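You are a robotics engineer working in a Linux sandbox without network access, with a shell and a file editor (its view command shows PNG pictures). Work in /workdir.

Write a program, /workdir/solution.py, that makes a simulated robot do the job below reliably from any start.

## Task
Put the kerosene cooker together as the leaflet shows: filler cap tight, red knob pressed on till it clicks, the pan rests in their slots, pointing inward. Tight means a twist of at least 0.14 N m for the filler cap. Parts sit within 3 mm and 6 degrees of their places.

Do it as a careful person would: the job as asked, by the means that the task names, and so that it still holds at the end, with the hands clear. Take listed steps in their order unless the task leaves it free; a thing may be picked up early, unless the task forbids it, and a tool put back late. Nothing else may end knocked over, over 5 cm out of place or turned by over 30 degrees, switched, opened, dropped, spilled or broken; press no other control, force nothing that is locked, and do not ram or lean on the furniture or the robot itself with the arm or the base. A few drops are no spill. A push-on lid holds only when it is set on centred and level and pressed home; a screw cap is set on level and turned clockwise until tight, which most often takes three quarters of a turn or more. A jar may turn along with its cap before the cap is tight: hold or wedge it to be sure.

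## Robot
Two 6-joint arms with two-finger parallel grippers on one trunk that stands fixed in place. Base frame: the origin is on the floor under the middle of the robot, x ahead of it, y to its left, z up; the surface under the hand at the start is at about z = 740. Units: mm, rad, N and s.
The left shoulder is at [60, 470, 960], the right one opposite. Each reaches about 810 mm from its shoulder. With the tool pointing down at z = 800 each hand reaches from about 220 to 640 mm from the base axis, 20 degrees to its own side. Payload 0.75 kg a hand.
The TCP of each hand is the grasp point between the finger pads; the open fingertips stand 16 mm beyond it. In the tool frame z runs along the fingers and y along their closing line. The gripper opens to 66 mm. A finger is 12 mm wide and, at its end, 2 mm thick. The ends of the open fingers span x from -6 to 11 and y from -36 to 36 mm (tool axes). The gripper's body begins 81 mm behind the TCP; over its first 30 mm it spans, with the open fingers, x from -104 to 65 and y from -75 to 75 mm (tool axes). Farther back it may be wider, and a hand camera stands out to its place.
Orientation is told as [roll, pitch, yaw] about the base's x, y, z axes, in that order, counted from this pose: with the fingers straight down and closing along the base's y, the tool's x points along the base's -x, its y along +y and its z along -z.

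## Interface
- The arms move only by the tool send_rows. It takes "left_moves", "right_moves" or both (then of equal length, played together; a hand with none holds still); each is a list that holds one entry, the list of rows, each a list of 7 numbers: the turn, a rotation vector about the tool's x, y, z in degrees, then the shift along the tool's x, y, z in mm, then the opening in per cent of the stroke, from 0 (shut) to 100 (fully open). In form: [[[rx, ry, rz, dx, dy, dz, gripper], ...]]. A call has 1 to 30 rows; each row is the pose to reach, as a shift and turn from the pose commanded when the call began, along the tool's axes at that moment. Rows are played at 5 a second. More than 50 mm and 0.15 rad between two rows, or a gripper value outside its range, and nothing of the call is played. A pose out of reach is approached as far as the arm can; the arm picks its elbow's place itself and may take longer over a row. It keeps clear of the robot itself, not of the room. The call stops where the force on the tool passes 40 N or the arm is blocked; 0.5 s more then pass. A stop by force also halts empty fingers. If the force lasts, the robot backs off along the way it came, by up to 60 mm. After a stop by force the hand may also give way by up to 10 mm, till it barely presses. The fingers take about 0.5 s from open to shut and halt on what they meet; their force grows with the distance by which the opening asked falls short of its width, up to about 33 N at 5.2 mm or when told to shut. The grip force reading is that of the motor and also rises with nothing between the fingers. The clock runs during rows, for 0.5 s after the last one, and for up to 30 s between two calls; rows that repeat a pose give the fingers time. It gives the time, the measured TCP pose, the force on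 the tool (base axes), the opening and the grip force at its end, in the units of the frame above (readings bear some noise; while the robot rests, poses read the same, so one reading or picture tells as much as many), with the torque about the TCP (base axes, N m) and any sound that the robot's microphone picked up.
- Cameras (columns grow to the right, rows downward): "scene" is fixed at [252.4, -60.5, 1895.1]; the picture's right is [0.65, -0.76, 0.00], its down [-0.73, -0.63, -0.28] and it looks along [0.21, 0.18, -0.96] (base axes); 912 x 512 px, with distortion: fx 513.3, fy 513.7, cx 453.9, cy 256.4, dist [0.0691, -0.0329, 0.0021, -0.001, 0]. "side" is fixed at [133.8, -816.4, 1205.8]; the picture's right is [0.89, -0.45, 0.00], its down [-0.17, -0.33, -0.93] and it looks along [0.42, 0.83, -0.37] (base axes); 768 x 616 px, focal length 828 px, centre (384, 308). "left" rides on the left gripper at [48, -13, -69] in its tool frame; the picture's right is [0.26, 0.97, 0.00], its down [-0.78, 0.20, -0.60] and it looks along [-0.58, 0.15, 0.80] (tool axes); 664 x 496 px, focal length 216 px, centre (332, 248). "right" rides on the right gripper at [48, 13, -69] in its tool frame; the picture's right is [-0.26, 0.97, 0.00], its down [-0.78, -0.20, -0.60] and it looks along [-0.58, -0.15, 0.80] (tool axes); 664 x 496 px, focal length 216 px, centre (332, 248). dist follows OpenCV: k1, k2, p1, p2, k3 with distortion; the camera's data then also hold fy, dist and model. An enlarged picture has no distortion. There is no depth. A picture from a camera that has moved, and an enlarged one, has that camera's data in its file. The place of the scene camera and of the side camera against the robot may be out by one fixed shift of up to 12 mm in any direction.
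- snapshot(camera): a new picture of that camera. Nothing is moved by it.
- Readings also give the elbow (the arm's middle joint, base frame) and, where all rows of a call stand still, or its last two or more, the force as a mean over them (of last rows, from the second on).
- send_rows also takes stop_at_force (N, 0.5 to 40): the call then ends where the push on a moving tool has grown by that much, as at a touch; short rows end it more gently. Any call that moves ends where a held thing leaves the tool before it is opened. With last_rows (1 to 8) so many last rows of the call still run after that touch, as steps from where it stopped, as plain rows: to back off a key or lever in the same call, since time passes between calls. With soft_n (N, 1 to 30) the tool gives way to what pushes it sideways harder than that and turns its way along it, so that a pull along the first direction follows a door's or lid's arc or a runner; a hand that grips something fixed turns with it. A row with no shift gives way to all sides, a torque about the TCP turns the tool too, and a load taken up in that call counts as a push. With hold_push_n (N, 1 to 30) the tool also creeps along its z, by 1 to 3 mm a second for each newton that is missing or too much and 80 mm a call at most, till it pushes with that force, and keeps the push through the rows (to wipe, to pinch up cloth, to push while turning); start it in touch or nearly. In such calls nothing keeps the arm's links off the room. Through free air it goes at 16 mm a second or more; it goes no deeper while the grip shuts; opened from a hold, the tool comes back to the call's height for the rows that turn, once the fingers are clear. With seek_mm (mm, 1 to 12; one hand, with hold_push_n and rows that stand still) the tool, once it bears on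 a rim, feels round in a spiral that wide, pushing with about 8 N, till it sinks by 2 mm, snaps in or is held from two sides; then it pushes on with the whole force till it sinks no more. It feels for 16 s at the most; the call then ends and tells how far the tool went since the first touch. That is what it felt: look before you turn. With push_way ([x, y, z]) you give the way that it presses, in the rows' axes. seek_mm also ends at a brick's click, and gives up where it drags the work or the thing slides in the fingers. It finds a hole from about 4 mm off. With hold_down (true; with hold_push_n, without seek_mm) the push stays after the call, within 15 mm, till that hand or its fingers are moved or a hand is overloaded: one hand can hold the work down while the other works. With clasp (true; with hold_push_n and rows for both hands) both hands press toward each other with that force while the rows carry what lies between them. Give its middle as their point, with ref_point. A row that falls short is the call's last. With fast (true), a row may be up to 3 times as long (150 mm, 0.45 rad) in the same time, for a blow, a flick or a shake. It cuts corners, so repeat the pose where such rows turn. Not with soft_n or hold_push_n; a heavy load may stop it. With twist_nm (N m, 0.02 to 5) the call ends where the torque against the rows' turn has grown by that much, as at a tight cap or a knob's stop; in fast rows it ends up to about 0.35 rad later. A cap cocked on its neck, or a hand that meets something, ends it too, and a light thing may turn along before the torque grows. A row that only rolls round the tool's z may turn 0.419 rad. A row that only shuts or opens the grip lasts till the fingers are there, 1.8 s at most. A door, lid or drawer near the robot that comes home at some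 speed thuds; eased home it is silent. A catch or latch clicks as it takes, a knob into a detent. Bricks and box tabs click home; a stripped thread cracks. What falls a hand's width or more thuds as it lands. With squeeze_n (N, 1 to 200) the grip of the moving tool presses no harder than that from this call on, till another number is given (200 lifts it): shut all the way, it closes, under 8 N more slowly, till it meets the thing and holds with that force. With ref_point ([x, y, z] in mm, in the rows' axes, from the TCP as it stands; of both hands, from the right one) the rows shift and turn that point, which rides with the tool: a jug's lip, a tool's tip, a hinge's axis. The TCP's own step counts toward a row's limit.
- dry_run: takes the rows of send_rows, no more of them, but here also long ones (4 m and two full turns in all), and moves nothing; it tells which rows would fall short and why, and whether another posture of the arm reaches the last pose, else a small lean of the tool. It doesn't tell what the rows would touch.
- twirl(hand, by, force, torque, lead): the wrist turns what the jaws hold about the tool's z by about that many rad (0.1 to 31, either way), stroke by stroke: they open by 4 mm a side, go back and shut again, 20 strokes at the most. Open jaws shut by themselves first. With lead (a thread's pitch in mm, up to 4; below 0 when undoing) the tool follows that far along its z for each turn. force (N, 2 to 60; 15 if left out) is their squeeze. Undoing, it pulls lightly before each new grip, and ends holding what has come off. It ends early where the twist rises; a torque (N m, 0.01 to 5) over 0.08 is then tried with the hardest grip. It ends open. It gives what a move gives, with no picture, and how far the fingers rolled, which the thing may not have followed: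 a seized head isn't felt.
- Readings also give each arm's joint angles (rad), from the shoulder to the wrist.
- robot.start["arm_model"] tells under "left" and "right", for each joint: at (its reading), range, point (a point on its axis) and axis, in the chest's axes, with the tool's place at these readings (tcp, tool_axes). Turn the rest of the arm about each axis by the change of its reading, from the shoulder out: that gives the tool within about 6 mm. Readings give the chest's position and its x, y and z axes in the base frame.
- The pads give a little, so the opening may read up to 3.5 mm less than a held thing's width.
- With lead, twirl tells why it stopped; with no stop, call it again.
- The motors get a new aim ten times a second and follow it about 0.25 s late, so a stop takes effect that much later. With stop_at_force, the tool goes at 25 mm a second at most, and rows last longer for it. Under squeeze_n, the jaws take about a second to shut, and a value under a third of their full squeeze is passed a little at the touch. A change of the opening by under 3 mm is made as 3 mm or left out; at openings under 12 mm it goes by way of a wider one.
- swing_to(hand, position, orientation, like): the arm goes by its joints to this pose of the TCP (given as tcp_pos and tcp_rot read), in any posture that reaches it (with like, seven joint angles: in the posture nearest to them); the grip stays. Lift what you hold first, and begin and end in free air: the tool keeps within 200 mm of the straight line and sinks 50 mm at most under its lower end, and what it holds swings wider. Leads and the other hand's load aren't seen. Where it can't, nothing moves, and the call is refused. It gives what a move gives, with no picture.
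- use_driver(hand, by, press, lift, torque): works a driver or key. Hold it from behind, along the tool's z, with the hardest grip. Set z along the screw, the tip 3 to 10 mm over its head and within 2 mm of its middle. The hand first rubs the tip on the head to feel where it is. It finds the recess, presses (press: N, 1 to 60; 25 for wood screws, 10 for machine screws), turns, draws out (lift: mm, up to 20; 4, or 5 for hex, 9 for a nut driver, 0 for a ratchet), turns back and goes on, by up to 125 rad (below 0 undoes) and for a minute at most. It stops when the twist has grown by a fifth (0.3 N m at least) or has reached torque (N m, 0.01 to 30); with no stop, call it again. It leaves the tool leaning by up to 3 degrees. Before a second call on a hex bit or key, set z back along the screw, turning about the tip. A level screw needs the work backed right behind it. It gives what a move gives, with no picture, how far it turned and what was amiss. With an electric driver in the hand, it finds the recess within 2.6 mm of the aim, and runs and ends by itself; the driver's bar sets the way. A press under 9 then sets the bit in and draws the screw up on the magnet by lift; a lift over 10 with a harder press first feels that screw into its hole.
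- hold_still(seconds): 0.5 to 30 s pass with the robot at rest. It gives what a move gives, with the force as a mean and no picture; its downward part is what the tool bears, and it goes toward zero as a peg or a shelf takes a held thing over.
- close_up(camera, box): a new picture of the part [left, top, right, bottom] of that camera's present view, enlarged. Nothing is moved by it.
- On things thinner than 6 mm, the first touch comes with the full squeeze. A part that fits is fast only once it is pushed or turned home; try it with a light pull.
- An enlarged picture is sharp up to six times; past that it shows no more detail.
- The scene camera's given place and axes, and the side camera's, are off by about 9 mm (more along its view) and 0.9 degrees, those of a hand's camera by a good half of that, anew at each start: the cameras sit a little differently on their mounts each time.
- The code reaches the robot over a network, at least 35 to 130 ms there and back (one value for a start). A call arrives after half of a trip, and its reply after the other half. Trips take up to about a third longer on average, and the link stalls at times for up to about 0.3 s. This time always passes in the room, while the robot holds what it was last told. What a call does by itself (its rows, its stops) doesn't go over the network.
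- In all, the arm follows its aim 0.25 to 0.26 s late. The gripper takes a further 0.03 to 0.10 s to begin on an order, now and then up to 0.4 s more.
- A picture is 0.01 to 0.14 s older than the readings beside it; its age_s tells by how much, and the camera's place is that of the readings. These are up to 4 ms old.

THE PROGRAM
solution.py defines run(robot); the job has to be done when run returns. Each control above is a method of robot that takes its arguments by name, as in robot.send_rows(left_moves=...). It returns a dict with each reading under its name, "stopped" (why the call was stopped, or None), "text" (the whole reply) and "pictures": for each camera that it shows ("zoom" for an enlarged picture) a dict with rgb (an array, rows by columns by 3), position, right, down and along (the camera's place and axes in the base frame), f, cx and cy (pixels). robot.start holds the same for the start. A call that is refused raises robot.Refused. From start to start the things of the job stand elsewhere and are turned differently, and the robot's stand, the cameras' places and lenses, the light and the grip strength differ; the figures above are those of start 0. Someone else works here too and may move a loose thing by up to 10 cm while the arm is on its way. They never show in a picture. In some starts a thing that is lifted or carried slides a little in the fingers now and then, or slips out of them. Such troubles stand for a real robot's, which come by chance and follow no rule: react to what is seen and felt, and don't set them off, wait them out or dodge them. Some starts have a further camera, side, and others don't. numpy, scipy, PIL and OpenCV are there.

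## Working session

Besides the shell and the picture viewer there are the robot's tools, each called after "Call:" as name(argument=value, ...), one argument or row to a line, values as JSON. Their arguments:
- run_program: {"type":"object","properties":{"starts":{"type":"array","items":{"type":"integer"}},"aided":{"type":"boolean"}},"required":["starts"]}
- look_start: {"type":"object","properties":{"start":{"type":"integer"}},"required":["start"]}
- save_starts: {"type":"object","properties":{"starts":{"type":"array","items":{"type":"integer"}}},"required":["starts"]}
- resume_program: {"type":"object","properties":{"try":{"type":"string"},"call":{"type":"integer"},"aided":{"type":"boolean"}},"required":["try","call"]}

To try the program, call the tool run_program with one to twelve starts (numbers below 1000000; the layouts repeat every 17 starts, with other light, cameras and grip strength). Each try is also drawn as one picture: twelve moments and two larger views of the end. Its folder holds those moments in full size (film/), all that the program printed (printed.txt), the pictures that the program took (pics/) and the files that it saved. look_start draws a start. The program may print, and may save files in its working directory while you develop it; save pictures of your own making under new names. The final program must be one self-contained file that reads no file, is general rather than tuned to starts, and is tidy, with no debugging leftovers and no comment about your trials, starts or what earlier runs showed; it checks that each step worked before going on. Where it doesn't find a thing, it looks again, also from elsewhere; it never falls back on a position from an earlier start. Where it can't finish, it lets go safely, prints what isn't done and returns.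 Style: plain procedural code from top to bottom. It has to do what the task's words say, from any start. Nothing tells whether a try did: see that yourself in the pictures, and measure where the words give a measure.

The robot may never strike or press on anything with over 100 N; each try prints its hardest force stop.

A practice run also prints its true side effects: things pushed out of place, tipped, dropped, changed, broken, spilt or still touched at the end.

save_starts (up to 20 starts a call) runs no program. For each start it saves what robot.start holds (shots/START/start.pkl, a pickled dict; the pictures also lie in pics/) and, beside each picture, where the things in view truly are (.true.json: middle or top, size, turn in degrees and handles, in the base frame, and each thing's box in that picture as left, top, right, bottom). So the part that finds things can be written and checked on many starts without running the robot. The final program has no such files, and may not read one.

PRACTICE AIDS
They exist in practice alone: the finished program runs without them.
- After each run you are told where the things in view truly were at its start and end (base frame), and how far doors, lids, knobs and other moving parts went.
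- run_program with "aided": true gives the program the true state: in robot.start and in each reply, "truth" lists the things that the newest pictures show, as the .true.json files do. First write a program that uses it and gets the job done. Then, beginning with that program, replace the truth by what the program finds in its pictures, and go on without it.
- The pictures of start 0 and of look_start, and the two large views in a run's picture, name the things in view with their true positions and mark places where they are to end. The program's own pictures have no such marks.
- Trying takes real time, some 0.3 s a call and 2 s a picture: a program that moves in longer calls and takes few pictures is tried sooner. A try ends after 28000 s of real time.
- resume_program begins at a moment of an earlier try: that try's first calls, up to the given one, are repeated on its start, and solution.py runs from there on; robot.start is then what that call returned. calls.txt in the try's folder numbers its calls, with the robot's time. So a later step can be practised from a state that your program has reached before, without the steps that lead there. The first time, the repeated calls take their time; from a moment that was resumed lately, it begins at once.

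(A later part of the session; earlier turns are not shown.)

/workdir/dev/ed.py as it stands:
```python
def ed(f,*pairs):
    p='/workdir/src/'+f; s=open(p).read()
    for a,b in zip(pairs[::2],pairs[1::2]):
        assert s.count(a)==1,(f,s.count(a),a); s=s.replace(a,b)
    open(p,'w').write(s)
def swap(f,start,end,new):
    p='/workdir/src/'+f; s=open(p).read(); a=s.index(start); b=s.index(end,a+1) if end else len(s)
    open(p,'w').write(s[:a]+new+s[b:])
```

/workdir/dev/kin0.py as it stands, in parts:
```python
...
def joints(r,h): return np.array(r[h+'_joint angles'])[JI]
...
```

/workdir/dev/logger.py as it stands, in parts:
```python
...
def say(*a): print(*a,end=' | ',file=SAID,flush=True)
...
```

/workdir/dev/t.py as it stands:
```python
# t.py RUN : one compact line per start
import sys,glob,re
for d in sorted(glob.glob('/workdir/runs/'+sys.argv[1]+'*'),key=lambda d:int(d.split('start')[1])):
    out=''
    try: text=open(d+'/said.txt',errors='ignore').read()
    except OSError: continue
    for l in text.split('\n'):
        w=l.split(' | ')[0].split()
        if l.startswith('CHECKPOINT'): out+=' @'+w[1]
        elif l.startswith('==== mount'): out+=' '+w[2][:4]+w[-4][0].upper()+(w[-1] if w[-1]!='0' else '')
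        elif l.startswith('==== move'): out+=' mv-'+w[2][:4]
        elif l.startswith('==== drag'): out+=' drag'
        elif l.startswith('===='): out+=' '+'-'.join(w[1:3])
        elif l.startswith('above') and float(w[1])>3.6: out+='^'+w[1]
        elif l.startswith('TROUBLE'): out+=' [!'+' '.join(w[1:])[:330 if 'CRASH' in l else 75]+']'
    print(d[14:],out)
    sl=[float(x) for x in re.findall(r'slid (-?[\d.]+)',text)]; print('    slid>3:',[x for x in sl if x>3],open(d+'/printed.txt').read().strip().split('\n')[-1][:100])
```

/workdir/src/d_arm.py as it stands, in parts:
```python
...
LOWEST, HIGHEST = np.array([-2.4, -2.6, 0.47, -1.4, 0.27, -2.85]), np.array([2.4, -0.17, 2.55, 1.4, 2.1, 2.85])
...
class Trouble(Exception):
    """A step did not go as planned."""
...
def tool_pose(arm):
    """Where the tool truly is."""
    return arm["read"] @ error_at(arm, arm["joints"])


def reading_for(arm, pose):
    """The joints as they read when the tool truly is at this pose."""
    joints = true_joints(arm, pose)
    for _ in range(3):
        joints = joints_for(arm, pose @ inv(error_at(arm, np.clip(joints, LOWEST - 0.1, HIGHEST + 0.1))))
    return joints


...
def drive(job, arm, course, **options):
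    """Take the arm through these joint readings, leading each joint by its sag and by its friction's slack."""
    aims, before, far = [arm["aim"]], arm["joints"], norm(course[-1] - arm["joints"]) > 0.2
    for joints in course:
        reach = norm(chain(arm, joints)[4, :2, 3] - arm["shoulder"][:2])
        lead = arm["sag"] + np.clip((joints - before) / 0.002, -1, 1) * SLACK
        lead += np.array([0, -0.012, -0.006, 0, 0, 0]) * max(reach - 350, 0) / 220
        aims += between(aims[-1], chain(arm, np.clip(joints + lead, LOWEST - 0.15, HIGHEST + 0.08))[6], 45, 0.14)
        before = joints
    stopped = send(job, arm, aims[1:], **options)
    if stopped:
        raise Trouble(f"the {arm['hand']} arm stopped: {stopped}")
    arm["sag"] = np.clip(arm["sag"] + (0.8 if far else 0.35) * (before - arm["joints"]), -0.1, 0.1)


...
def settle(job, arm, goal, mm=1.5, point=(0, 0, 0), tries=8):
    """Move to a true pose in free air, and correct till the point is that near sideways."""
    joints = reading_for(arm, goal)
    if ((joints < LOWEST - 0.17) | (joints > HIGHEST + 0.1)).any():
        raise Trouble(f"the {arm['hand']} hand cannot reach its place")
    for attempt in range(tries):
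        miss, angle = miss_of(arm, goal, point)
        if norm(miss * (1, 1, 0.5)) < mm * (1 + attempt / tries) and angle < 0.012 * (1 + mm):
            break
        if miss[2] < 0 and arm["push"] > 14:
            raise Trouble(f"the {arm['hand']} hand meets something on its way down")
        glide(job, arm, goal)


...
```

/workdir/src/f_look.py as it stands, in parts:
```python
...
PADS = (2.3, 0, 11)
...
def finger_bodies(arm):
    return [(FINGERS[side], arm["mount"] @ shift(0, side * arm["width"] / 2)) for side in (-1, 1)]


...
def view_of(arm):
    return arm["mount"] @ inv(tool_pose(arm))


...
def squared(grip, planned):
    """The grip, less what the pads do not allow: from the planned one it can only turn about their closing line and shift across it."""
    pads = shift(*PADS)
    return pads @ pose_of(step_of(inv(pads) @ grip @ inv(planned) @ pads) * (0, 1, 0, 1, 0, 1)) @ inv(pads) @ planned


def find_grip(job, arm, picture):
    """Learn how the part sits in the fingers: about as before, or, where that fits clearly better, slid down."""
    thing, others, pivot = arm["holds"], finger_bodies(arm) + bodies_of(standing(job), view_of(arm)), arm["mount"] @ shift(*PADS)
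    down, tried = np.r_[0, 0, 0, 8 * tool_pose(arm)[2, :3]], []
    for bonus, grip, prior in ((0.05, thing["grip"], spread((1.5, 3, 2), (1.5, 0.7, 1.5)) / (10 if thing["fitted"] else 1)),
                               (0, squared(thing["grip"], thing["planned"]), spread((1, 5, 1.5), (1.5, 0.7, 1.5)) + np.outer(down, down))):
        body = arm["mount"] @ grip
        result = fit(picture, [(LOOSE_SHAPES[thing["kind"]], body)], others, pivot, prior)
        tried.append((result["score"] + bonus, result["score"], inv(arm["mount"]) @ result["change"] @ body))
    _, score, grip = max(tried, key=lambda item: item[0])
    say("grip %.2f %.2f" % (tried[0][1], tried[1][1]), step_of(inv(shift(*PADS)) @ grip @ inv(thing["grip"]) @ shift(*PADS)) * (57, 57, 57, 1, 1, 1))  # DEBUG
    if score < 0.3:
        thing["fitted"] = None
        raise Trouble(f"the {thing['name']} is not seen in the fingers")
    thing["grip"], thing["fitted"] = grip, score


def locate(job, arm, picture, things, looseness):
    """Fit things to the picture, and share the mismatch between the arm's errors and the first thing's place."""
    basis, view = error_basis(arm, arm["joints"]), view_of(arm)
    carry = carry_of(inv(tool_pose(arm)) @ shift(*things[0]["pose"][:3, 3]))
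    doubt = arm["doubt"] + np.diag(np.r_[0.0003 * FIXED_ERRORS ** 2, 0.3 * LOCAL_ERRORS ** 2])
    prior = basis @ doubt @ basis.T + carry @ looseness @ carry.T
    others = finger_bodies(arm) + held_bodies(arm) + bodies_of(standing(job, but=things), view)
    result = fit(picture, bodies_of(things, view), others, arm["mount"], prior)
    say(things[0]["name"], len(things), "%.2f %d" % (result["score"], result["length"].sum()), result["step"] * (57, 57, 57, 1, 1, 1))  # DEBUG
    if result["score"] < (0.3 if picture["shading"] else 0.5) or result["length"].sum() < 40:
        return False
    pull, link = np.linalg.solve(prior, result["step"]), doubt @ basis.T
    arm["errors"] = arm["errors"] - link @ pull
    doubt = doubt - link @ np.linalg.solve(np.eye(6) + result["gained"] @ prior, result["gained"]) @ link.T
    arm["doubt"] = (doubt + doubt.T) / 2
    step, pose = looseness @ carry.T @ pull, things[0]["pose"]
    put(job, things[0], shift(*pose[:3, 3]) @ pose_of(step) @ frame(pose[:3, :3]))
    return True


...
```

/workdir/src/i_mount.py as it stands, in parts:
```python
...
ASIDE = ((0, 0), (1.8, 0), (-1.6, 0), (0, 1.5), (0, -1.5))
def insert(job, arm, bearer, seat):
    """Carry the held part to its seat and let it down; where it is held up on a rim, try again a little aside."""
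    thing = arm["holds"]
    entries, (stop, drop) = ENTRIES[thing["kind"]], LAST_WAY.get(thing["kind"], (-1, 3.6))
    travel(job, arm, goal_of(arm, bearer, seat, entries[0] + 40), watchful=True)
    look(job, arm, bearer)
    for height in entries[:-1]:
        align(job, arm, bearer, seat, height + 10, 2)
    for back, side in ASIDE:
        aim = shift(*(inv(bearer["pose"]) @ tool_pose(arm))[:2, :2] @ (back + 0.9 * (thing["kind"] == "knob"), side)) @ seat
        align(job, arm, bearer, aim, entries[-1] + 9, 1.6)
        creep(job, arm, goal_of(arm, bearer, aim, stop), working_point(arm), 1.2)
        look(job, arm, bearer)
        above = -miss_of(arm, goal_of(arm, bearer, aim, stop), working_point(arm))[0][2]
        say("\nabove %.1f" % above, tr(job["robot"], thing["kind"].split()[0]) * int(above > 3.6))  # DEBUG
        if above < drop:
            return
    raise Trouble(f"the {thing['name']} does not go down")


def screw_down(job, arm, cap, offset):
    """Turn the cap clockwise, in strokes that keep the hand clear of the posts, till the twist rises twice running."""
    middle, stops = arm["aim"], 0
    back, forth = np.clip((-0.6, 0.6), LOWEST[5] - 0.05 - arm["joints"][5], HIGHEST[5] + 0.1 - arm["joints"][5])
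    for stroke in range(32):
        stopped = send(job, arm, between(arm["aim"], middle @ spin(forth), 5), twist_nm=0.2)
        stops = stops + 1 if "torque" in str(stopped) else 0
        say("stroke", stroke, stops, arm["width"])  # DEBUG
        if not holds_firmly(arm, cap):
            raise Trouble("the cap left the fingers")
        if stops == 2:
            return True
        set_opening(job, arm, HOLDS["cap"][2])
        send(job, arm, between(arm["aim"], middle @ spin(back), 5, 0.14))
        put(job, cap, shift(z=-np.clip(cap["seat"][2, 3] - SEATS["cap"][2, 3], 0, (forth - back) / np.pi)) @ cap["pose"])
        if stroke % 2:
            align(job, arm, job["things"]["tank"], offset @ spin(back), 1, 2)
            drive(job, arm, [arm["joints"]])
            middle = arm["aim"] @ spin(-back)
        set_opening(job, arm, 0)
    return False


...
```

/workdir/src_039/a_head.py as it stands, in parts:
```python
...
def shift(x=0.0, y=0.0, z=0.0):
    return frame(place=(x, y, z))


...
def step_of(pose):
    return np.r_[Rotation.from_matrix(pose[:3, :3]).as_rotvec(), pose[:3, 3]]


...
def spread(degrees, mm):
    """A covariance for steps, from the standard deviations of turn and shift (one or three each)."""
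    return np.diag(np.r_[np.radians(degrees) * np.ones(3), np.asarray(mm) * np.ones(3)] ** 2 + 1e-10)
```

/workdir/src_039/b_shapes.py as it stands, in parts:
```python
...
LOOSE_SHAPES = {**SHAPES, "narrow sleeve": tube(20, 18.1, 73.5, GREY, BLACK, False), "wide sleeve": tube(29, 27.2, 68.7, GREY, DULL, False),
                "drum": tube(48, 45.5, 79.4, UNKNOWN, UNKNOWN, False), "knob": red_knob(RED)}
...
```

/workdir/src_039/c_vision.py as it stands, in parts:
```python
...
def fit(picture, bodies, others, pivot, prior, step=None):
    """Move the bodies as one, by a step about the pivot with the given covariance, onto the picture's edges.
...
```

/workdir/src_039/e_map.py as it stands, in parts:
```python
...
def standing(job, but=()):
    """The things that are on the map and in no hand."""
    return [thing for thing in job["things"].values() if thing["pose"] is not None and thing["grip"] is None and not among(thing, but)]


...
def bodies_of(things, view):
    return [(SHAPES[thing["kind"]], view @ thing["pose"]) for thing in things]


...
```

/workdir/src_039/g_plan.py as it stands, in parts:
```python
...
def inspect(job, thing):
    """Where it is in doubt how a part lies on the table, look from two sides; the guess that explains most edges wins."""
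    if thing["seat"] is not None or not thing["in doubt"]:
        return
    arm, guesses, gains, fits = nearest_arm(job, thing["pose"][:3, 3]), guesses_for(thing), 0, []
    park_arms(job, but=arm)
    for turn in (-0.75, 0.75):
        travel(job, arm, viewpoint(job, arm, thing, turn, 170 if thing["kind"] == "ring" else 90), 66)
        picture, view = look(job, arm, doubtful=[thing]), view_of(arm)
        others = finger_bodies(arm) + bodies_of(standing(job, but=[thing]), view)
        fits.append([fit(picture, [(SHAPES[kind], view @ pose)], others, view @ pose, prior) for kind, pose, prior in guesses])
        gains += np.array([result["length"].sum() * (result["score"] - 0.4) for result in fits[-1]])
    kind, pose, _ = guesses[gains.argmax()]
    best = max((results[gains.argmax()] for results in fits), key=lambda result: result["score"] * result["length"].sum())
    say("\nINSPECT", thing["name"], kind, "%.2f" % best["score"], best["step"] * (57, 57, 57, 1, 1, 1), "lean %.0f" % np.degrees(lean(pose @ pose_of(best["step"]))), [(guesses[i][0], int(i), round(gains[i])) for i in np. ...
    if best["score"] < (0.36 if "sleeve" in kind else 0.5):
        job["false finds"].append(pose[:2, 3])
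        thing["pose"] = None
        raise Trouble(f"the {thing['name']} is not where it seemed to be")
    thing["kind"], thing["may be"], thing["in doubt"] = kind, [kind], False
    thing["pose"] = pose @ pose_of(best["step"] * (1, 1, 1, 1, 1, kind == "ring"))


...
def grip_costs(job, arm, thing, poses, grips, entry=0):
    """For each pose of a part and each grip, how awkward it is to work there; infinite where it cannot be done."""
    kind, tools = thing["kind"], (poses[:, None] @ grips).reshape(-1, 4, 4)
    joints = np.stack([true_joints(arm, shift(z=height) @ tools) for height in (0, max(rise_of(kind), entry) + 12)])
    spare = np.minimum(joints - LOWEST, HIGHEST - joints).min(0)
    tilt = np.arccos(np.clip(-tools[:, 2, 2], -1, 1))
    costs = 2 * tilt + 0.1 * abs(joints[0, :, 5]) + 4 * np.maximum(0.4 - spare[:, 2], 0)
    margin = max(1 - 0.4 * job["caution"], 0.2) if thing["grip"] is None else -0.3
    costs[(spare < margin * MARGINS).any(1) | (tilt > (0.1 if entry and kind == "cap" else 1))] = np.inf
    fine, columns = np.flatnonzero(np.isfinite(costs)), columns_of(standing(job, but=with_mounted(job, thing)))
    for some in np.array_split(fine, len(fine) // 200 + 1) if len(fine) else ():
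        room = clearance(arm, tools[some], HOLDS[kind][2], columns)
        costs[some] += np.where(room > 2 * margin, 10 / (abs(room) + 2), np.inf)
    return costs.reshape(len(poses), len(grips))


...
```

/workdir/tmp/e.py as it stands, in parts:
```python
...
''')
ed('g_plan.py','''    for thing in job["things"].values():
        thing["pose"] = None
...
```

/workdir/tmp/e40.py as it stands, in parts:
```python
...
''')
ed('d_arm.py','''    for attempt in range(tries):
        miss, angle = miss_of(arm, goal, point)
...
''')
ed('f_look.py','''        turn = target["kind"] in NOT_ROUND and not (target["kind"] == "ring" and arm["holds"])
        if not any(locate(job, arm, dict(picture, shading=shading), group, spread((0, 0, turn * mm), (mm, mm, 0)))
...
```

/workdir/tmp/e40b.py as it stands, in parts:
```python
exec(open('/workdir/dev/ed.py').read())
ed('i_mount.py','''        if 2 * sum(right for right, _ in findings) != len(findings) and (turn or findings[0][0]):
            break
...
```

```bash
cd /workdir; cat > tmp/e41.py <<'EOF'
exec(open('/workdir/dev/ed.py').read())
ed('g_plan.py','''(0.36 if "sleeve" in kind else 0.5)''','''0.37''',
'''    spare = np.minimum(joints - LOWEST, HIGHEST - joints).min(0)
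''','''    joints[..., 5] -= arm["errors"][5]
    spare = np.minimum(joints - LOWEST, HIGHEST - joints).min(0)
''')
ed('d_arm.py','''SLACK = ''','''BOUNDS = LOWEST - 0.15, HIGHEST + (0.08, 0.08, 0.08, 0.08, 0.08, 0.15)
SLACK = ''','''np.clip(joints + lead, LOWEST - 0.15, HIGHEST + 0.08)''','''np.clip(joints + lead, *BOUNDS)''',
'''np.clip(joints, LOWEST - 0.1, HIGHEST + 0.1)''','''np.clip(joints, *BOUNDS)''',
'''    if ((joints < LOWEST - 0.17) | (joints > HIGHEST + 0.1)).any():''','''    if abs(joints - np.clip(joints, *BOUNDS)).max() > 0.03:''')
ed('i_mount.py','''np.clip((-0.6, 0.6), LOWEST[5] - 0.05 - arm["joints"][5], HIGHEST[5] + 0.1 - arm["joints"][5])''',
'''np.clip((-0.6, 0.6), *[0.98 * bound[5] - arm["joints"][5] for bound in BOUNDS])''',
'''    for back, side in ASIDE:''','''    for attempt, (back, side) in enumerate(ASIDE):''',
'''        if above < drop:''','''        if above < drop + 0.4 * attempt:''')
swap('f_look.py','def find_grip(','def locate(','''def find_grip(job, arm, picture):
    """Learn how the part sits in the fingers: about as before, or, where that fits clearly better, slid down.

    Where bare metal mirrors its surroundings, its edges count whichever side of them is darker.
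    """
    thing, others, pivot = arm["holds"], finger_bodies(arm) + bodies_of(standing(job), view_of(arm)), arm["mount"] @ shift(*PADS)
    down = np.r_[0, 0, 0, 8 * tool_pose(arm)[2, :3]]
    guesses = ((0.05, thing["grip"], spread((1.5, 3, 2), (1.5, 0.7, 1.5)) / (10 if thing["fitted"] else 1)),
               (0, squared(thing["grip"], thing["planned"]), spread((1, 5, 1.5), (1.5, 0.7, 1.5)) + np.outer(down, down)))
    for shading, least in ((1, 0.65), (0, 0.35)):
        tried = []
        for bonus, grip, prior in guesses:
            body = arm["mount"] @ grip
            result = fit(dict(picture, shading=shading), [(LOOSE_SHAPES[thing["kind"]], body)], others, pivot, prior)
            tried.append((result["score"] + bonus, result["score"], inv(arm["mount"]) @ result["change"] @ body))
        _, score, grip = max(tried, key=lambda item: item[0])
        say(("free", "grip")[shading] + " %.2f %.2f" % (tried[0][1], tried[1][1]), step_of(inv(shift(*PADS)) @ grip @ inv(thing["grip"]) @ shift(*PADS)) * (57, 57, 57, 1, 1, 1))  # DEBUG
        if score > least:
            thing["grip"], thing["fitted"] = grip, score
            return
    thing["fitted"] = None
    raise Trouble(f"the {thing['name']} is not seen in the fingers")


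''')
EOF
python3 tmp/e41.py; dev/b.sh 7; grep -n "thing\[\"fitted\"\]\|\"fitted\"\] is" src/*.py | cut -c1-170
```

```text
src/f_look.py:40:    guesses = ((0.05, thing["grip"], spread((1.5, 3, 2), (1.5, 0.7, 1.5)) / (10 if thing["fitted"] else 1)),
src/f_look.py:51:            thing["grip"], thing["fitted"] = grip, score
src/f_look.py:53:    thing["fitted"] = None
src/f_look.py:84:    if arm["holds"] and arm["holds"]["fitted"] is not None:
src/h_work.py:49:    thing["planned"], thing["fitted"], thing["seat"], arm["holds"] = inv(plan["grip"]), 0, None, thing
src/h_work.py:67:    align(job, arm, None, spot, 20 if thing["fitted"] is None else 12, 4)
```

Call:
run_program(
  starts=[96,97,98,99,100,101,102,103,104,105,106,107],
  aided=true,
)

```text
start 96: the program ran to its end; ended at 822 s after 670 calls; force stops 0; side effects: none; picture: runs/041_start96/film.png
truly, at the start (base frame, mm): kerosene cooker tank middle [437.0, -16.0, 829.0], turned -90.0 degrees; narrow flame sleeve middle [555.0, -491.0, 777.0], turned -27.0 degrees; flame spreader middle [361.0, -246.0, 752.0], turned 126.0 degrees; wide flame sleeve middle [452.0, -308.0, 775.0], turned -176.0 degrees; heat drum middle [669.0, -270.0, 780.0], turned 174.0 degrees; cooker top ring middle [565.0, 311.0, 749.0], turned 70.0 degrees; pan rest middle [404.0, 273.0, 757.0], turned -57.0 degrees; pan rest middle [617.0, -16.0, 757.0], turned 50.0 degrees; pan rest middle [319.0, 250.0, 757.0], turned 15.0 degrees; filler cap middle [579.0, -338.0, 749.0], turned -170.0 degrees; wick lever knob middle [522.0, -274.0, 751.0], turned -99.0 degrees
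truly, at the end (base frame, mm): kerosene cooker tank middle [383.0, 64.0, 828.0], turned -96.0 degrees; narrow flame sleeve middle [385.0, 78.0, 856.0], turned 13.0 degrees; flame spreader middle [385.0, 78.0, 899.0], turned -164.0 degrees; wide flame sleeve middle [386.0, 78.0, 854.0], turned 15.0 degrees; heat drum middle [385.0, 78.0, 859.0], turned -145.0 degrees; cooker top ring middle [385.0, 78.0, 914.0], turned 23.0 degrees; pan rest middle [420.0, 124.0, 926.0], turned 53.0 degrees; pan rest middle [408.0, 24.0, 926.0], turned -67.0 degrees; pan rest middle [327.0, 85.0, 926.0], turned 173.0 degrees; filler cap middle [297.0, 88.0, 821.0], turned -97.0 degrees; wick lever knob middle [371.0, -55.0, 813.0], turned -43.0 degrees

start 97: the program ran to its end; ended at 997 s after 854 calls; force stops 0; side effects: none; picture: runs/041_start97/film.png
truly, at the start (base frame, mm): kerosene cooker tank middle [477.0, 12.0, 829.0], turned -99.0 degrees; narrow flame sleeve middle [386.0, -427.0, 777.0], turned 152.0 degrees; flame spreader middle [333.0, -342.0, 752.0], turned 50.0 degrees; wide flame sleeve middle [392.0, -255.0, 775.0], turned 118.0 degrees; heat drum middle [589.0, -283.0, 780.0], turned -60.0 degrees; cooker top ring middle [584.0, 312.0, 749.0], turned -85.0 degrees; pan rest middle [342.0, 219.0, 757.0], turned 76.0 degrees; pan rest middle [310.0, -11.0, 757.0], turned 105.0 degrees; pan rest middle [406.0, 420.0, 757.0], turned 104.0 degrees; filler cap middle [476.0, -319.0, 749.0], turned 70.0 degrees; wick lever knob middle [651.0, -392.0, 751.0], turned 156.0 degrees
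truly, at the end (base frame, mm): kerosene cooker tank middle [347.0, 4.0, 828.0], turned -96.0 degrees; narrow flame sleeve middle [349.0, 17.0, 856.0], turned -65.0 degrees; flame spreader middle [349.0, 16.0, 899.0], turned 13.0 degrees; wide flame sleeve middle [349.0, 17.0, 854.0], turned 6.0 degrees; heat drum middle [349.0, 17.0, 859.0], turned -172.0 degrees; cooker top ring middle [349.0, 19.0, 914.0], turned -95.0 degrees; pan rest middle [291.0, 24.0, 926.0], turned 175.0 degrees; pan rest middle [383.0, 66.0, 926.0], turned 55.0 degrees; pan rest middle [373.0, -34.0, 926.0], turned -65.0 degrees; filler cap middle [262.0, 28.0, 821.0], turned 154.0 degrees; wick lever knob middle [334.0, -116.0, 813.0], turned 166.0 degrees

start 98: the program ran to its end; ended at 1002 s after 813 calls; force stops 0; side effects: stove rest1 is still touched; picture: runs/041_start98/film.png
truly, at the start (base frame, mm): kerosene cooker tank middle [420.0, 163.0, 829.0], turned 79.0 degrees; narrow flame sleeve middle [368.0, -84.0, 777.0], turned -107.0 degrees; flame spreader middle [657.0, -241.0, 752.0], turned 122.0 degrees; wide flame sleeve middle [451.0, -77.0, 775.0], turned 102.0 degrees; heat drum middle [590.0, -115.0, 780.0], turned -35.0 degrees; cooker top ring middle [560.0, 487.0, 749.0], turned 88.0 degrees; pan rest middle [634.0, 147.0, 757.0], turned 88.0 degrees; pan rest middle [606.0, 343.0, 757.0], turned -127.0 degrees; pan rest middle [312.0, 421.0, 757.0], turned -166.0 degrees; filler cap middle [345.0, -198.0, 749.0], turned 136.0 degrees; wick lever knob middle [417.0, -162.0, 751.0], turned -47.0 degrees
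truly, at the end (base frame, mm): kerosene cooker tank middle [381.0, 69.0, 828.0], turned -11.0 degrees; narrow flame sleeve middle [366.0, 71.0, 856.0], turned 153.0 degrees; flame spreader middle [365.0, 71.0, 899.0], turned 67.0 degrees; wide flame sleeve middle [366.0, 71.0, 854.0], turned 60.0 degrees; heat drum middle [366.0, 71.0, 859.0], turned -78.0 degrees; cooker top ring middle [366.0, 70.0, 914.0], turned -11.0 degrees; pan rest middle [471.0, 483.0, 757.0], turned -1.0 degrees; pan rest middle [321.0, 108.0, 926.0], turned 139.0 degrees; pan rest middle [422.0, 90.0, 926.0], turned 20.0 degrees; filler cap middle [350.0, -15.0, 821.0], turned -113.0 degrees; wick lever knob middle [499.0, 47.0, 813.0], turned 31.0 degrees; cooker leaflet middle [832.0, 487.0, 873.0], turned -98.0 degrees
Setback with the cap: the tank is not where it was.
Setback with the rest 3: the left hand meets something on its way down.
Setback with the rest 3: the left hand meets something on its way down.
Setback with the rest 3: the left hand meets something on its way down.
Setback with the rest 3: the left hand meets something on its way down.
Setback with the rest 3: the left hand meets something on its way down.
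Setback with the rest 3: the left hand meets something on its way down.

start 99: the program ran to its end; ended at 1082 s after 832 calls; force stops 0; side effects: none; picture: runs/041_start99/film.png
truly, at the start (base frame, mm): kerosene cooker tank middle [422.0, -26.0, 829.0], turned -180.0 degrees; narrow flame sleeve middle [273.0, -341.0, 777.0], turned 112.0 degrees; flame spreader middle [471.0, -209.0, 752.0], turned -64.0 degrees; wide flame sleeve middle [387.0, -489.0, 775.0], turned -79.0 degrees; heat drum middle [524.0, -352.0, 780.0], turned 70.0 degrees; cooker top ring middle [490.0, 227.0, 749.0], turned 92.0 degrees; pan rest middle [306.0, 378.0, 757.0], turned 77.0 degrees; pan rest middle [255.0, 205.0, 757.0], turned 8.0 degrees; pan rest middle [337.0, 241.0, 757.0], turned -128.0 degrees; filler cap middle [373.0, -349.0, 749.0], turned -168.0 degrees; wick lever knob middle [672.0, -135.0, 751.0], turned -112.0 degrees
truly, at the end (base frame, mm): kerosene cooker tank middle [308.0, 15.0, 828.0], turned -127.0 degrees; narrow flame sleeve middle [318.0, 26.0, 856.0], turned 134.0 degrees; flame spreader middle [317.0, 27.0, 899.0], turned 91.0 degrees; wide flame sleeve middle [317.0, 26.0, 854.0], turned -26.0 degrees; heat drum middle [317.0, 26.0, 859.0], turned 167.0 degrees; cooker top ring middle [317.0, 26.0, 914.0], turned 113.0 degrees; pan rest middle [270.0, 60.0, 926.0], turned 143.0 degrees; pan rest middle [309.0, -33.0, 926.0], turned -97.0 degrees; pan rest middle [371.0, 49.0, 926.0], turned 24.0 degrees; filler cap middle [247.0, 80.0, 821.0], turned -163.0 degrees; wick lever knob middle [235.0, -81.0, 813.0], turned -32.0 degrees
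Setback with the spreader: the spreader is not where it was.
Setback with the rest 3: the rest 3 is not seen in the fingers.

start 100: the program ran to its end; ended at 849 s after 698 calls; force stops 0; side effects: none; picture: runs/041_start100/film.png
truly, at the start (base frame, mm): kerosene cooker tank middle [423.0, -32.0, 829.0], turned -88.0 degrees; narrow flame sleeve middle [410.0, -480.0, 777.0], turned -166.0 degrees; flame spreader middle [281.0, -307.0, 752.0], turned -54.0 degrees; wide flame sleeve middle [599.0, -83.0, 775.0], turned -5.0 degrees; heat drum middle [497.0, -309.0, 780.0], turned -62.0 degrees; cooker top ring middle [541.0, 239.0, 749.0], turned -105.0 degrees; pan rest middle [379.0, 190.0, 757.0], turned -148.0 degrees; pan rest middle [261.0, 96.0, 757.0], turned 114.0 degrees; pan rest middle [311.0, 346.0, 757.0], turned 15.0 degrees; filler cap middle [366.0, -289.0, 749.0], turned -179.0 degrees; wick lever knob middle [577.0, -159.0, 751.0], turned -5.0 degrees
truly, at the end (base frame, mm): kerosene cooker tank middle [361.0, 23.0, 828.0], turned -63.0 degrees; narrow flame sleeve middle [355.0, 36.0, 856.0], turned -79.0 degrees; flame spreader middle [356.0, 36.0, 899.0], turned -162.0 degrees; wide flame sleeve middle [355.0, 36.0, 854.0], turned -38.0 degrees; heat drum middle [355.0, 36.0, 859.0], turned -97.0 degrees; cooker top ring middle [355.0, 36.0, 914.0], turned -62.0 degrees; pan rest middle [302.0, 7.0, 926.0], turned -152.0 degrees; pan rest middle [405.0, 4.0, 926.0], turned -32.0 degrees; pan rest middle [356.0, 94.0, 926.0], turned 88.0 degrees; filler cap middle [276.0, -4.0, 821.0], turned -77.0 degrees; wick lever knob middle [416.0, -84.0, 813.0], turned 53.0 degrees

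start 101: the program ran to its end; ended at 1048 s after 877 calls; force stops 0; side effects: none; picture: runs/041_start101/film.png
truly, at the start (base frame, mm): kerosene cooker tank middle [579.0, -34.0, 829.0], turned 7.0 degrees; narrow flame sleeve middle [622.0, -263.0, 777.0], turned -111.0 degrees; flame spreader middle [504.0, -255.0, 752.0], turned -142.0 degrees; wide flame sleeve middle [403.0, -254.0, 775.0], turned -74.0 degrees; heat drum middle [585.0, -467.0, 780.0], turned 106.0 degrees; cooker top ring middle [541.0, 220.0, 749.0], turned -89.0 degrees; pan rest middle [372.0, 81.0, 757.0], turned 40.0 degrees; pan rest middle [539.0, 386.0, 757.0], turned 178.0 degrees; pan rest middle [394.0, 175.0, 757.0], turned 9.0 degrees; filler cap middle [383.0, -76.0, 749.0], turned 54.0 degrees; wick lever knob middle [379.0, -403.0, 751.0], turned -107.0 degrees
truly, at the end (base frame, mm): kerosene cooker tank middle [412.0, 49.0, 828.0], turned 25.0 degrees; narrow flame sleeve middle [400.0, 43.0, 856.0], turned -41.0 degrees; flame spreader middle [400.0, 42.0, 899.0], turned 167.0 degrees; wide flame sleeve middle [400.0, 43.0, 854.0], turned -49.0 degrees; heat drum middle [400.0, 43.0, 859.0], turned 55.0 degrees; cooker top ring middle [400.0, 42.0, 914.0], turned -96.0 degrees; pan rest middle [422.0, -11.0, 926.0], turned -66.0 degrees; pan rest middle [342.0, 48.0, 926.0], turned 174.0 degrees; pan rest middle [435.0, 90.0, 926.0], turned 53.0 degrees; filler cap middle [436.0, -37.0, 821.0], turned 47.0 degrees; wick lever knob middle [522.0, 100.0, 813.0], turned -113.0 degrees

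start 102: the program ran to its end; ended at 1119 s after 914 calls; force stops 0; side effects: none; picture: runs/041_start102/film.png
truly, at the start (base frame, mm): kerosene cooker tank middle [543.0, 134.0, 829.0], turned -13.0 degrees; narrow flame sleeve middle [411.0, -340.0, 777.0], turned -26.0 degrees; flame spreader middle [727.0, -225.0, 752.0], turned -47.0 degrees; wide flame sleeve middle [490.0, -57.0, 775.0], turned -86.0 degrees; heat drum middle [643.0, -96.0, 780.0], turned -105.0 degrees; cooker top ring middle [567.0, 431.0, 749.0], turned 104.0 degrees; pan rest middle [377.0, 454.0, 757.0], turned 131.0 degrees; pan rest middle [330.0, 83.0, 757.0], turned -164.0 degrees; pan rest middle [308.0, 182.0, 757.0], turned -25.0 degrees; filler cap middle [596.0, -240.0, 749.0], turned -21.0 degrees; wick lever knob middle [386.0, -156.0, 751.0], turned -19.0 degrees; red rice dough middle [485.0, -1025.0, 769.0], turned -90.0 degrees
truly, at the end (base frame, mm): kerosene cooker tank middle [366.0, 72.0, 828.0], turned -17.0 degrees; narrow flame sleeve middle [352.0, 76.0, 856.0], turned -58.0 degrees; flame spreader middle [351.0, 75.0, 899.0], turned -169.0 degrees; wide flame sleeve middle [352.0, 76.0, 854.0], turned -148.0 degrees; heat drum middle [352.0, 76.0, 859.0], turned -169.0 degrees; cooker top ring middle [352.0, 75.0, 914.0], turned 103.0 degrees; pan rest middle [336.0, 18.0, 926.0], turned -107.0 degrees; pan rest middle [409.0, 88.0, 926.0], turned 14.0 degrees; pan rest middle [311.0, 118.0, 926.0], turned 133.0 degrees; filler cap middle [327.0, -8.0, 821.0], turned -66.0 degrees; wick lever knob middle [482.0, 37.0, 813.0], turned 131.0 degrees
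Setback with the narrow sleeve: the narrow sleeve is not where it was.

start 103: the program ran to its end; ended at 902 s after 748 calls; force stops 0; side effects: none; picture: runs/041_start103/film.png
truly, at the start (base frame, mm): kerosene cooker tank middle [419.0, -10.0, 829.0], turned 180.0 degrees; narrow flame sleeve middle [428.0, -298.0, 777.0], turned 51.0 degrees; flame spreader middle [534.0, -333.0, 752.0], turned -63.0 degrees; wide flame sleeve middle [645.0, -157.0, 775.0], turned 174.0 degrees; heat drum middle [689.0, -344.0, 780.0], turned 98.0 degrees; cooker top ring middle [537.0, 225.0, 749.0], turned -89.0 degrees; pan rest middle [349.0, 207.0, 757.0], turned -50.0 degrees; pan rest middle [433.0, 407.0, 757.0], turned -140.0 degrees; pan rest middle [399.0, 295.0, 757.0], turned 121.0 degrees; filler cap middle [489.0, -214.0, 749.0], turned 28.0 degrees; wick lever knob middle [350.0, -221.0, 751.0], turned -79.0 degrees
truly, at the end (base frame, mm): kerosene cooker tank middle [356.0, 34.0, 828.0], turned 152.0 degrees; narrow flame sleeve middle [369.0, 27.0, 856.0], turned -20.0 degrees; flame spreader middle [368.0, 28.0, 899.0], turned -91.0 degrees; wide flame sleeve middle [369.0, 27.0, 854.0], turned 116.0 degrees; heat drum middle [369.0, 26.0, 859.0], turned 12.0 degrees; cooker top ring middle [369.0, 26.0, 914.0], turned -87.0 degrees; pan rest middle [396.0, 79.0, 926.0], turned 63.0 degrees; pan rest middle [401.0, -22.0, 926.0], turned -57.0 degrees; pan rest middle [311.0, 23.0, 926.0], turned -177.0 degrees; filler cap middle [410.0, 105.0, 821.0], turned -86.0 degrees; wick lever knob middle [250.0, 90.0, 813.0], turned 29.0 degrees
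Setback with the cap: the tank is not where it was.

start 104: the program ran to its end; ended at 923 s after 804 calls; force stops 0; side effects: none; picture: runs/041_start104/film.png
truly, at the start (base frame, mm): kerosene cooker tank middle [589.0, -80.0, 829.0], turned -99.0 degrees; narrow flame sleeve middle [358.0, -175.0, 777.0], turned -80.0 degrees; flame spreader middle [534.0, -314.0, 752.0], turned -152.0 degrees; wide flame sleeve middle [589.0, -397.0, 775.0], turned -160.0 degrees; heat drum middle [658.0, -515.0, 780.0], turned -156.0 degrees; cooker top ring middle [588.0, 298.0, 749.0], turned 88.0 degrees; pan rest middle [456.0, 108.0, 757.0], turned 138.0 degrees; pan rest middle [376.0, 206.0, 757.0], turned 101.0 degrees; pan rest middle [435.0, 282.0, 757.0], turned 99.0 degrees; filler cap middle [360.0, -277.0, 749.0], turned 148.0 degrees; wick lever knob middle [645.0, -298.0, 751.0], turned 44.0 degrees
truly, at the end (base frame, mm): kerosene cooker tank middle [406.0, 89.0, 828.0], turned -136.0 degrees; narrow flame sleeve middle [416.0, 99.0, 856.0], turned -112.0 degrees; flame spreader middle [415.0, 98.0, 899.0], turned 175.0 degrees; wide flame sleeve middle [416.0, 99.0, 854.0], turned -116.0 degrees; heat drum middle [416.0, 98.0, 859.0], turned -174.0 degrees; cooker top ring middle [416.0, 98.0, 914.0], turned 105.0 degrees; pan rest middle [375.0, 139.0, 926.0], turned 135.0 degrees; pan rest middle [401.0, 42.0, 926.0], turned -105.0 degrees; pan rest middle [472.0, 114.0, 926.0], turned 16.0 degrees; filler cap middle [355.0, 162.0, 821.0], turned 101.0 degrees; wick lever knob middle [320.0, 5.0, 813.0], turned 41.0 degrees

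start 105: the program ran to its end; ended at 1093 s after 879 calls; force stops 0; side effects: none; picture: runs/041_start105/film.png
truly, at the start (base frame, mm): kerosene cooker tank middle [485.0, -58.0, 829.0], turned -79.0 degrees; narrow flame sleeve middle [354.0, -252.0, 777.0], turned -172.0 degrees; flame spreader middle [371.0, -374.0, 752.0], turned 170.0 degrees; wide flame sleeve middle [475.0, -436.0, 775.0], turned 162.0 degrees; heat drum middle [495.0, -310.0, 780.0], turned 77.0 degrees; cooker top ring middle [595.0, 270.0, 749.0], turned -91.0 degrees; pan rest middle [298.0, 170.0, 757.0], turned -120.0 degrees; pan rest middle [397.0, 246.0, 757.0], turned -91.0 degrees; pan rest middle [469.0, 213.0, 757.0], turned -91.0 degrees; filler cap middle [666.0, -364.0, 749.0], turned -85.0 degrees; wick lever knob middle [657.0, -172.0, 751.0], turned 86.0 degrees
truly, at the end (base frame, mm): kerosene cooker tank middle [389.0, 6.0, 828.0], turned -77.0 degrees; narrow flame sleeve middle [386.0, 20.0, 856.0], turned -171.0 degrees; flame spreader middle [386.0, 20.0, 899.0], turned -118.0 degrees; wide flame sleeve middle [386.0, 20.0, 854.0], turned 145.0 degrees; heat drum middle [387.0, 20.0, 859.0], turned 16.0 degrees; cooker top ring middle [385.0, 21.0, 914.0], turned -77.0 degrees; pan rest middle [402.0, 77.0, 926.0], turned 73.0 degrees; pan rest middle [425.0, -22.0, 926.0], turned -47.0 degrees; pan rest middle [326.0, 7.0, 926.0], turned -166.0 degrees; filler cap middle [300.0, 0.0, 821.0], turned 3.0 degrees; wick lever knob middle [417.0, -111.0, 813.0], turned 115.0 degrees
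Setback with the cap: the right arm stopped: stopped in row 5 (right hand): the held thing left the tool; the commanded pose is now the measured one.
Setback with the narrow sleeve: the narrow sleeve slides in the fingers.
Setback with the ring: the ring slides in the fingers.
Setback with the ring: the left arm stopped: stopped in row 7 (left hand): the held thing left the tool; the commanded pose is now the measured one.

start 106: the program ran to its end; ended at 857 s after 698 calls; force stops 0; side effects: none; picture: runs/041_start106/film.png
truly, at the start (base frame, mm): kerosene cooker tank middle [472.0, 67.0, 829.0], turned -90.0 degrees; narrow flame sleeve middle [349.0, -278.0, 777.0], turned -19.0 degrees; flame spreader middle [454.0, -404.0, 752.0], turned 65.0 degrees; wide flame sleeve middle [391.0, -152.0, 775.0], turned 63.0 degrees; heat drum middle [591.0, -249.0, 780.0], turned -157.0 degrees; cooker top ring middle [557.0, 395.0, 749.0], turned 32.0 degrees; pan rest middle [381.0, 247.0, 757.0], turned 56.0 degrees; pan rest middle [301.0, 215.0, 757.0], turned -117.0 degrees; pan rest middle [376.0, 443.0, 757.0], turned 61.0 degrees; filler cap middle [627.0, -384.0, 749.0], turned 103.0 degrees; wick lever knob middle [295.0, -126.0, 751.0], turned 177.0 degrees
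truly, at the end (base frame, mm): kerosene cooker tank middle [360.0, 31.0, 828.0], turned -87.0 degrees; narrow flame sleeve middle [360.0, 45.0, 856.0], turned -17.0 degrees; flame spreader middle [360.0, 44.0, 899.0], turned 158.0 degrees; wide flame sleeve middle [360.0, 45.0, 854.0], turned 66.0 degrees; heat drum middle [360.0, 45.0, 859.0], turned -124.0 degrees; cooker top ring middle [360.0, 45.0, 914.0], turned 33.0 degrees; pan rest middle [392.0, -6.0, 926.0], turned -57.0 degrees; pan rest middle [302.0, 42.0, 926.0], turned -178.0 degrees; pan rest middle [388.0, 97.0, 926.0], turned 63.0 degrees; filler cap middle [272.0, 42.0, 821.0], turned 125.0 degrees; wick lever knob middle [366.0, -89.0, 813.0], turned -135.0 degrees

start 107: the program ran to its end; ended at 820 s after 707 calls; force stops 0; side effects: none; picture: runs/041_start107/film.png
truly, at the start (base frame, mm): kerosene cooker tank middle [546.0, 23.0, 829.0], turned -85.0 degrees; narrow flame sleeve middle [389.0, -278.0, 777.0], turned -77.0 degrees; flame spreader middle [581.0, -359.0, 752.0], turned -12.0 degrees; wide flame sleeve middle [326.0, 4.0, 775.0], turned 166.0 degrees; heat drum middle [628.0, -191.0, 780.0], turned 3.0 degrees; cooker top ring middle [508.0, 410.0, 749.0], turned -113.0 degrees; pan rest middle [588.0, 229.0, 757.0], turned 153.0 degrees; pan rest middle [318.0, 175.0, 757.0], turned 118.0 degrees; pan rest middle [344.0, 380.0, 757.0], turned -52.0 degrees; filler cap middle [370.0, -195.0, 749.0], turned -148.0 degrees; wick lever knob middle [564.0, -298.0, 751.0], turned 23.0 degrees
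truly, at the end (base frame, mm): kerosene cooker tank middle [375.0, 103.0, 828.0], turned -114.0 degrees; narrow flame sleeve middle [381.0, 116.0, 856.0], turned -86.0 degrees; flame spreader middle [380.0, 116.0, 899.0], turned -23.0 degrees; wide flame sleeve middle [381.0, 116.0, 854.0], turned 172.0 degrees; heat drum middle [381.0, 115.0, 859.0], turned 11.0 degrees; cooker top ring middle [381.0, 115.0, 914.0], turned -113.0 degrees; pan rest middle [327.0, 138.0, 926.0], turned 157.0 degrees; pan rest middle [388.0, 56.0, 926.0], turned -83.0 degrees; pan rest middle [428.0, 150.0, 926.0], turned 37.0 degrees; filler cap middle [300.0, 152.0, 821.0], turned -157.0 degrees; wick lever knob middle [327.0, -7.0, 813.0], turned -1.0 degrees
```

```bash
cd /workdir; python3 dev/t.py 041 | cut -c1-700; grep -n "mount rest 3" runs/041_start98/said.txt; tail -42 runs/041_start98/said.txt | cut -c1-380
```

```text
041_start96  @0 @27 capR @156 knobR @207 narrR16 @257 spreR24 @292 wideR24 @329 drumR24 @384 drag @413 ringL @470 restL @521 restL @564 @573 mv-rest @607 restR32
    slid>3: [] 
041_start97  @0 @34 drag @61 drag @89 capR @220 knobR16 @284 narrR @328 spreR @369 wideR8 @418 drumR @474 mv-rest drag @542 ringL @586 restL @641 restL^3.9^4.3^11.4^4.6 @743 restL @788 restL24
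    slid>3: [] 
041_start98  @0 @24 mv-wide drag [!61 the tank is not where it was] @61 @70 mv-cap mv-knob mv-narr drag @211 capR @333 knobR8 @387 narrR @429 spreR24 @469 wideR @512 drumR24 @568 drag @615 ringL @671 restL @718 restL8 @760 mv-rest [!785 the left hand meets something on its way down] @785 mv-rest [!791 the left hand meets something on its way down] @791 mv-rest [!796 the left hand meets something on its way down] @796 mv-rest [!801 the left hand meets something on its way down] @801 mv-rest [!807 the left hand meets something on its way down] @807 mv-rest [!813 the left hand meets something on its way down]
    slid>3: [] Setback with the rest 3: the left hand meets something on its way down.
041_start99  @0 @25 drag @58 drag @88 capR @225 knobR40^9.4^9.3^9.9 @350 narrR @391 spreR [!394 the spreader is not where it was] @394 @408 spreR @456 wideR8 @516 drumR @569 drag @597 ringL^3.9 @645 restL @691 restL @739 restL8 [!755 the rest 3 is not seen in the fingers] @755 @777 restL8
    slid>3: [] Setback with the rest 3: the rest 3 is not seen in the fingers.
041_start100  @0 @32 capR @160 knobR16 @210 drag @226 narrR8 @274 spreR8 @313 wideR40 @361 drumR @416 mv-rest drag @488 ringL @532 restL16 @586 restL @637 restL24
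    slid>3: [] 
041_start101  @0 @35 mv-cap drag @91 drag @109 drag @136 capR @260 knobR8 @323 narrR8 @371 spreR @409 wideR8 @453 drumR @512 mv-rest drag @580 @580 drag @604 mv-rest drag @666 drag @684 ringL @731 restL @779 restL32 @820 restL40
    slid>3: [] 
041_start102  @0 @22 mv-wide mv-rest drag @128 mv-knob drag @214 mv-cap @253 capR @391 knobR8 @455 narrR [!458 the narrow sleeve is not where it was] @458 @468 narrR @518 spreR48 @558 wideR @602 drumR32 @652 mv-rest drag @742 ringL @780 restL @814 restL16 @848 restL8
    slid>3: [] Setback with the narrow sleeve: the narrow sleeve is not where it was.
041_start103  @0 @29 @29 drag @64 drag [!74 the tank is not where it was] @74 @85 drag @113 capR @245 knobR @294 narrR @339 spreR @378 wideR32 @427 drumR24 @485 drag @517 drag @547 drag @565 ringL @609 restL @652 restL @693 restL24
    slid>3: [] Setback with the cap: the tank is not where it was.
041_start104  @0 @27 drag @52 capR @178 knobR16 @229 narrR8 @279 spreR16 @321 wideR16 @360 drumR16 @421 drag @443 drag @467 drag @488 mv-rest mv-rest drag @602 ringL @652 restL @698 restL8 @741 restL8
    slid>3: [] 
041_start105  @0 @28 drag @49 mv-cap [!62 the right arm stopped: stopped in row 5 (right hand): the held thing lef] @62 @73 mv-cap @109 capR @239 knobR32 @300 narrR16 [!316 the narrow sleeve slides in the fingers] @316 mv-narr @346 narrR16 @397 spreR16 @439 wideR16 @477 drumR @534 mv-rest drag @605 ringL [!619 the ring slides in the fingers] @619 mv-ring [!621 the left arm stopped: stopped in row 7 (left hand): the held thing left] @621 @642 ringL^4.3 @693 ringL @733 restL @775 restL @823 restL32
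    slid>3: [3.2, 5.9, 5.4] Setback with the ring: the left arm stopped: stopped in row 7 (left hand): the held thing left the t
041_start106  @0 @22 mv-wide drag @87 capR @232 knobR @283 narrR8 @326 spreR16 @370 wideR16 @417 drumR16 @467 drag @496 ringL @545 restL @590 restL @637 restL16
    slid>3: [] 
041_start107  @0 @26 drag @46 drag @69 capR @200 knobR @250 narrR8 @293 spreR16 @337 wideR24 @383 drumR24 @443 mv-rest drag @518 ringL^5.2 @558 restL @607 restL8 @649 restL8
    slid>3: [] 
look 731 | tank 10 0.00 0 [0. 0. 0. 0. 0. 0.] | rest 2 1 0.70 422 [-0.1  0.   0.1 -0.   0.4 -0.1] | miss [-1.   0.4 -0.4] 0.4 | width 9.1 | 
look 734 | grip 0.89 0.88 [-0.4 -0.1 -0.2  0.   0.3 -0.3] | tank 10 0.00 0 [0. 0. 0. 0. 0. 0.] | 
look 736 | grip 0.89 0.88 [-0.  -0.1 -0.   0.   0.  -0. ] | tank 10 0.54 351 [ 0.4  0.1  0.   0.4 -1.3 -1. ] | slid -1.0 | 
look 738 | grip 0.92 0.88 [-0. -0. -0. -0.  0. -0.] | tank 10 0.73 696 [-0.1  0.1 -0.3  1.  -0.1  0.5] | slid -1.0 | 
look 741 | grip 0.72 0.79 [ 0.6  0.7  0.5  0.3 -0.3 -0.7] | tank 8 0.76 581 [0.1 0.5 0.  0.6 0.2 0.6] | ring 2 0.77 1149 [-0.   0.1  0.2 -0.2  0.7 -0.4] | 
look 744 | grip 0.86 0.89 [ 0.1  0.1  0.1  0.   0.  -0. ] | tank 8 0.77 621 [ 0.   0.2 -0.  -0.4 -0.6 -0.5] | ring 2 0.79 1094 [ 0.  -0.   0.1  0.5  0.1 -0.1] | miss [-0.2  0.2  2.3] 0.4 | c [ -0.2   0.2 -20.7] -3.8 | c [ -0.3   1.4 -18. ] 1.5 | c [  0.2   0.7 -15. ] 0.9 | c [  0.9  -0.1 -11.7] 0.2 | c [ -0.    0.8 -10.4] 1.3 | c [-0.  -0.1 -4.2] 0.9 | c [-0.4  0.  -4.2] 2.4 | 
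look 756 | grip 0.96 0.96 [ 0.1 -0.2  0.1 -0.1  0.  -0. ] | tank 8 0.75 684 [ 0.   0.1 -0.2 -0.1 -0.2  0.1] | ring 2 0.71 1140 [-0.   0.   0.1  0.1  0.  -0.1] | 
above -0.1 [] | 
look 760 | tank 8 0.57 1277 [ 0.   0.1 -0.1 -0.5 -0.1 -0.2] | ring 2 0.65 2344 [0.  0.  0.2 0.  0.3 0.3] | measure 0.82 280 [ 0.4  0.6 -0.4  0.  -0.3 -0.9] | 
SEATED rest 2 1 [ 0.4  0.6 -0.4  0.  -0.3 -0.9] | 
CHECKPOINT 760 | 
look 763 | tank 10 0.25 118 [ 0.1 -0.   0.   0.  -0.4 -0.3] | 
look 766 | tank 10 0.00 0 [0. 0. 0. 0. 0. 0.] | 
INSPECT rest 3 rest 0.79 [ 0.  -0.  28.7  2.5 -3.4  0.1] lean 0 [('rest', 11, 209), ('rest', 1, 208), ('rest', 0, 200), ('rest', 10, 76)] | 
==== move rest 3 rest left [480. 486.] 8.6 lean 0 tilt 32 | 
look 769 | tank 10 0.39 515 [-0.3  0.   0.1 -0.7  0.8 -1.7] | rest 3 1 0.78 280 [ 0.5 -0.  -0.8  0.6  2.5  0.9] | 
look 771 | tank 10 0.38 195 [ 0.   0.1 -0.1  0.3  0.  -0.2] | rest 3 1 0.78 366 [ 0.1 -0.  -0.2 -0.9  0.2 -0.5] | miss [0.7 2.4 0.3] 0.3 | 
look 773 | tank 10 0.38 84 [-0.3  0.  -0.1  0.1  0.8 -1.1] | rest 3 1 0.71 399 [ 0.   0.  -0.2  0.  -0.2  0.2] | miss [-0.4  0.   3.2] 0.1 | 
look 777 | tank 10 0.34 88 [ 0.  -0.  -0.1  0.2 -0.   0.1] | rest 3 1 0.65 402 [-0.   0.  -0.  -0.1 -0.1  0.2] | miss [ 1.4 -0.3  2. ] 0.1 | width 9.1 | 
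look 780 | grip 0.21 0.46 [-0.3  0.6 -0.  -9.7 -0.8 15.8] | free 0.42 0.34 [-0.2  0.3 -1.3 -1.1 -0.6  0. ] | tank 10 0.41 176 [ 0.1  0.1 -0.1  0.3  0.   0.2] | 
look 783 | grip 0.42 0.46 [-0.   0.2  0.2 -0.2  0.  -0.1] | free 0.55 0.37 [-0.   0.2  0.1 -0.2  0.  -0.1] | tank 10 0.00 0 [0. 0. 0. 0. 0. 0.] | 
TROUBLE 785 the left hand meets something on its way down | 
CHECKPOINT 785 | 
==== move rest 3 rest left [480. 486.] 1.3 lean 0 tilt 32 | 
look 788 | grip 0.42 0.38 [ 0.   0.   0.1 -0.  -0.1  0. ] | free 0.54 0.52 [-0.  0.  0. -0. -0.  0.] | tank 10 0.00 0 [0. 0. 0. 0. 0. 0.] | 
TROUBLE 791 the left hand meets something on its way down | 
CHECKPOINT 791 | 
==== move rest 3 rest left [480. 486.] 1.3 lean 0 tilt 32 | 
look 794 | grip 0.41 0.41 [ 0.1 -0.   0.  -0.  -0.1  0. ] | free 0.53 0.54 [ 0.  -0.  -0.  -0.  -0.1  0. ] | tank 10 0.00 0 [0. 0. 0. 0. 0. 0.] | 
TROUBLE 796 the left hand meets something on its way down | 
CHECKPOINT 796 | 
==== move rest 3 rest left [480. 486.] 1.3 lean 0 tilt 32 | 
look 799 | grip 0.44 0.38 [ 0.1 -0.   0.   0.  -0.1  0. ] | free 0.57 0.54 [ 0. -0. -0.  0. -0.  0.] | tank 10 0.00 0 [0. 0. 0. 0. 0. 0.] | 
TROUBLE 801 the left hand meets something on its way down | 
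CHECKPOINT 801 | 
==== move rest 3 rest left [480. 486.] 1.3 lean 0 tilt 32 | 
look 804 | grip 0.41 0.44 [ 0.1 -0.   0.1  0.  -0.1  0. ] | free 0.54 0.52 [ 0. -0.  0.  0. -0.  0.] | tank 10 0.00 0 [0. 0. 0. 0. 0. 0.] | 
TROUBLE 807 the left hand meets something on its way down | 
CHECKPOINT 807 | 
==== move rest 3 rest left [480. 486.] 1.3 lean 0 tilt 32 | 
look 810 | grip 0.42 0.41 [ 0.1  0.   0.1  0.  -0.   0. ] | free 0.56 0.53 [ 0.  0.  0.  0. -0.  0.] | tank 10 0.00 0 [0. 0. 0. 0. 0. 0.] | 
TROUBLE 813 the left hand meets something on its way down | 
```

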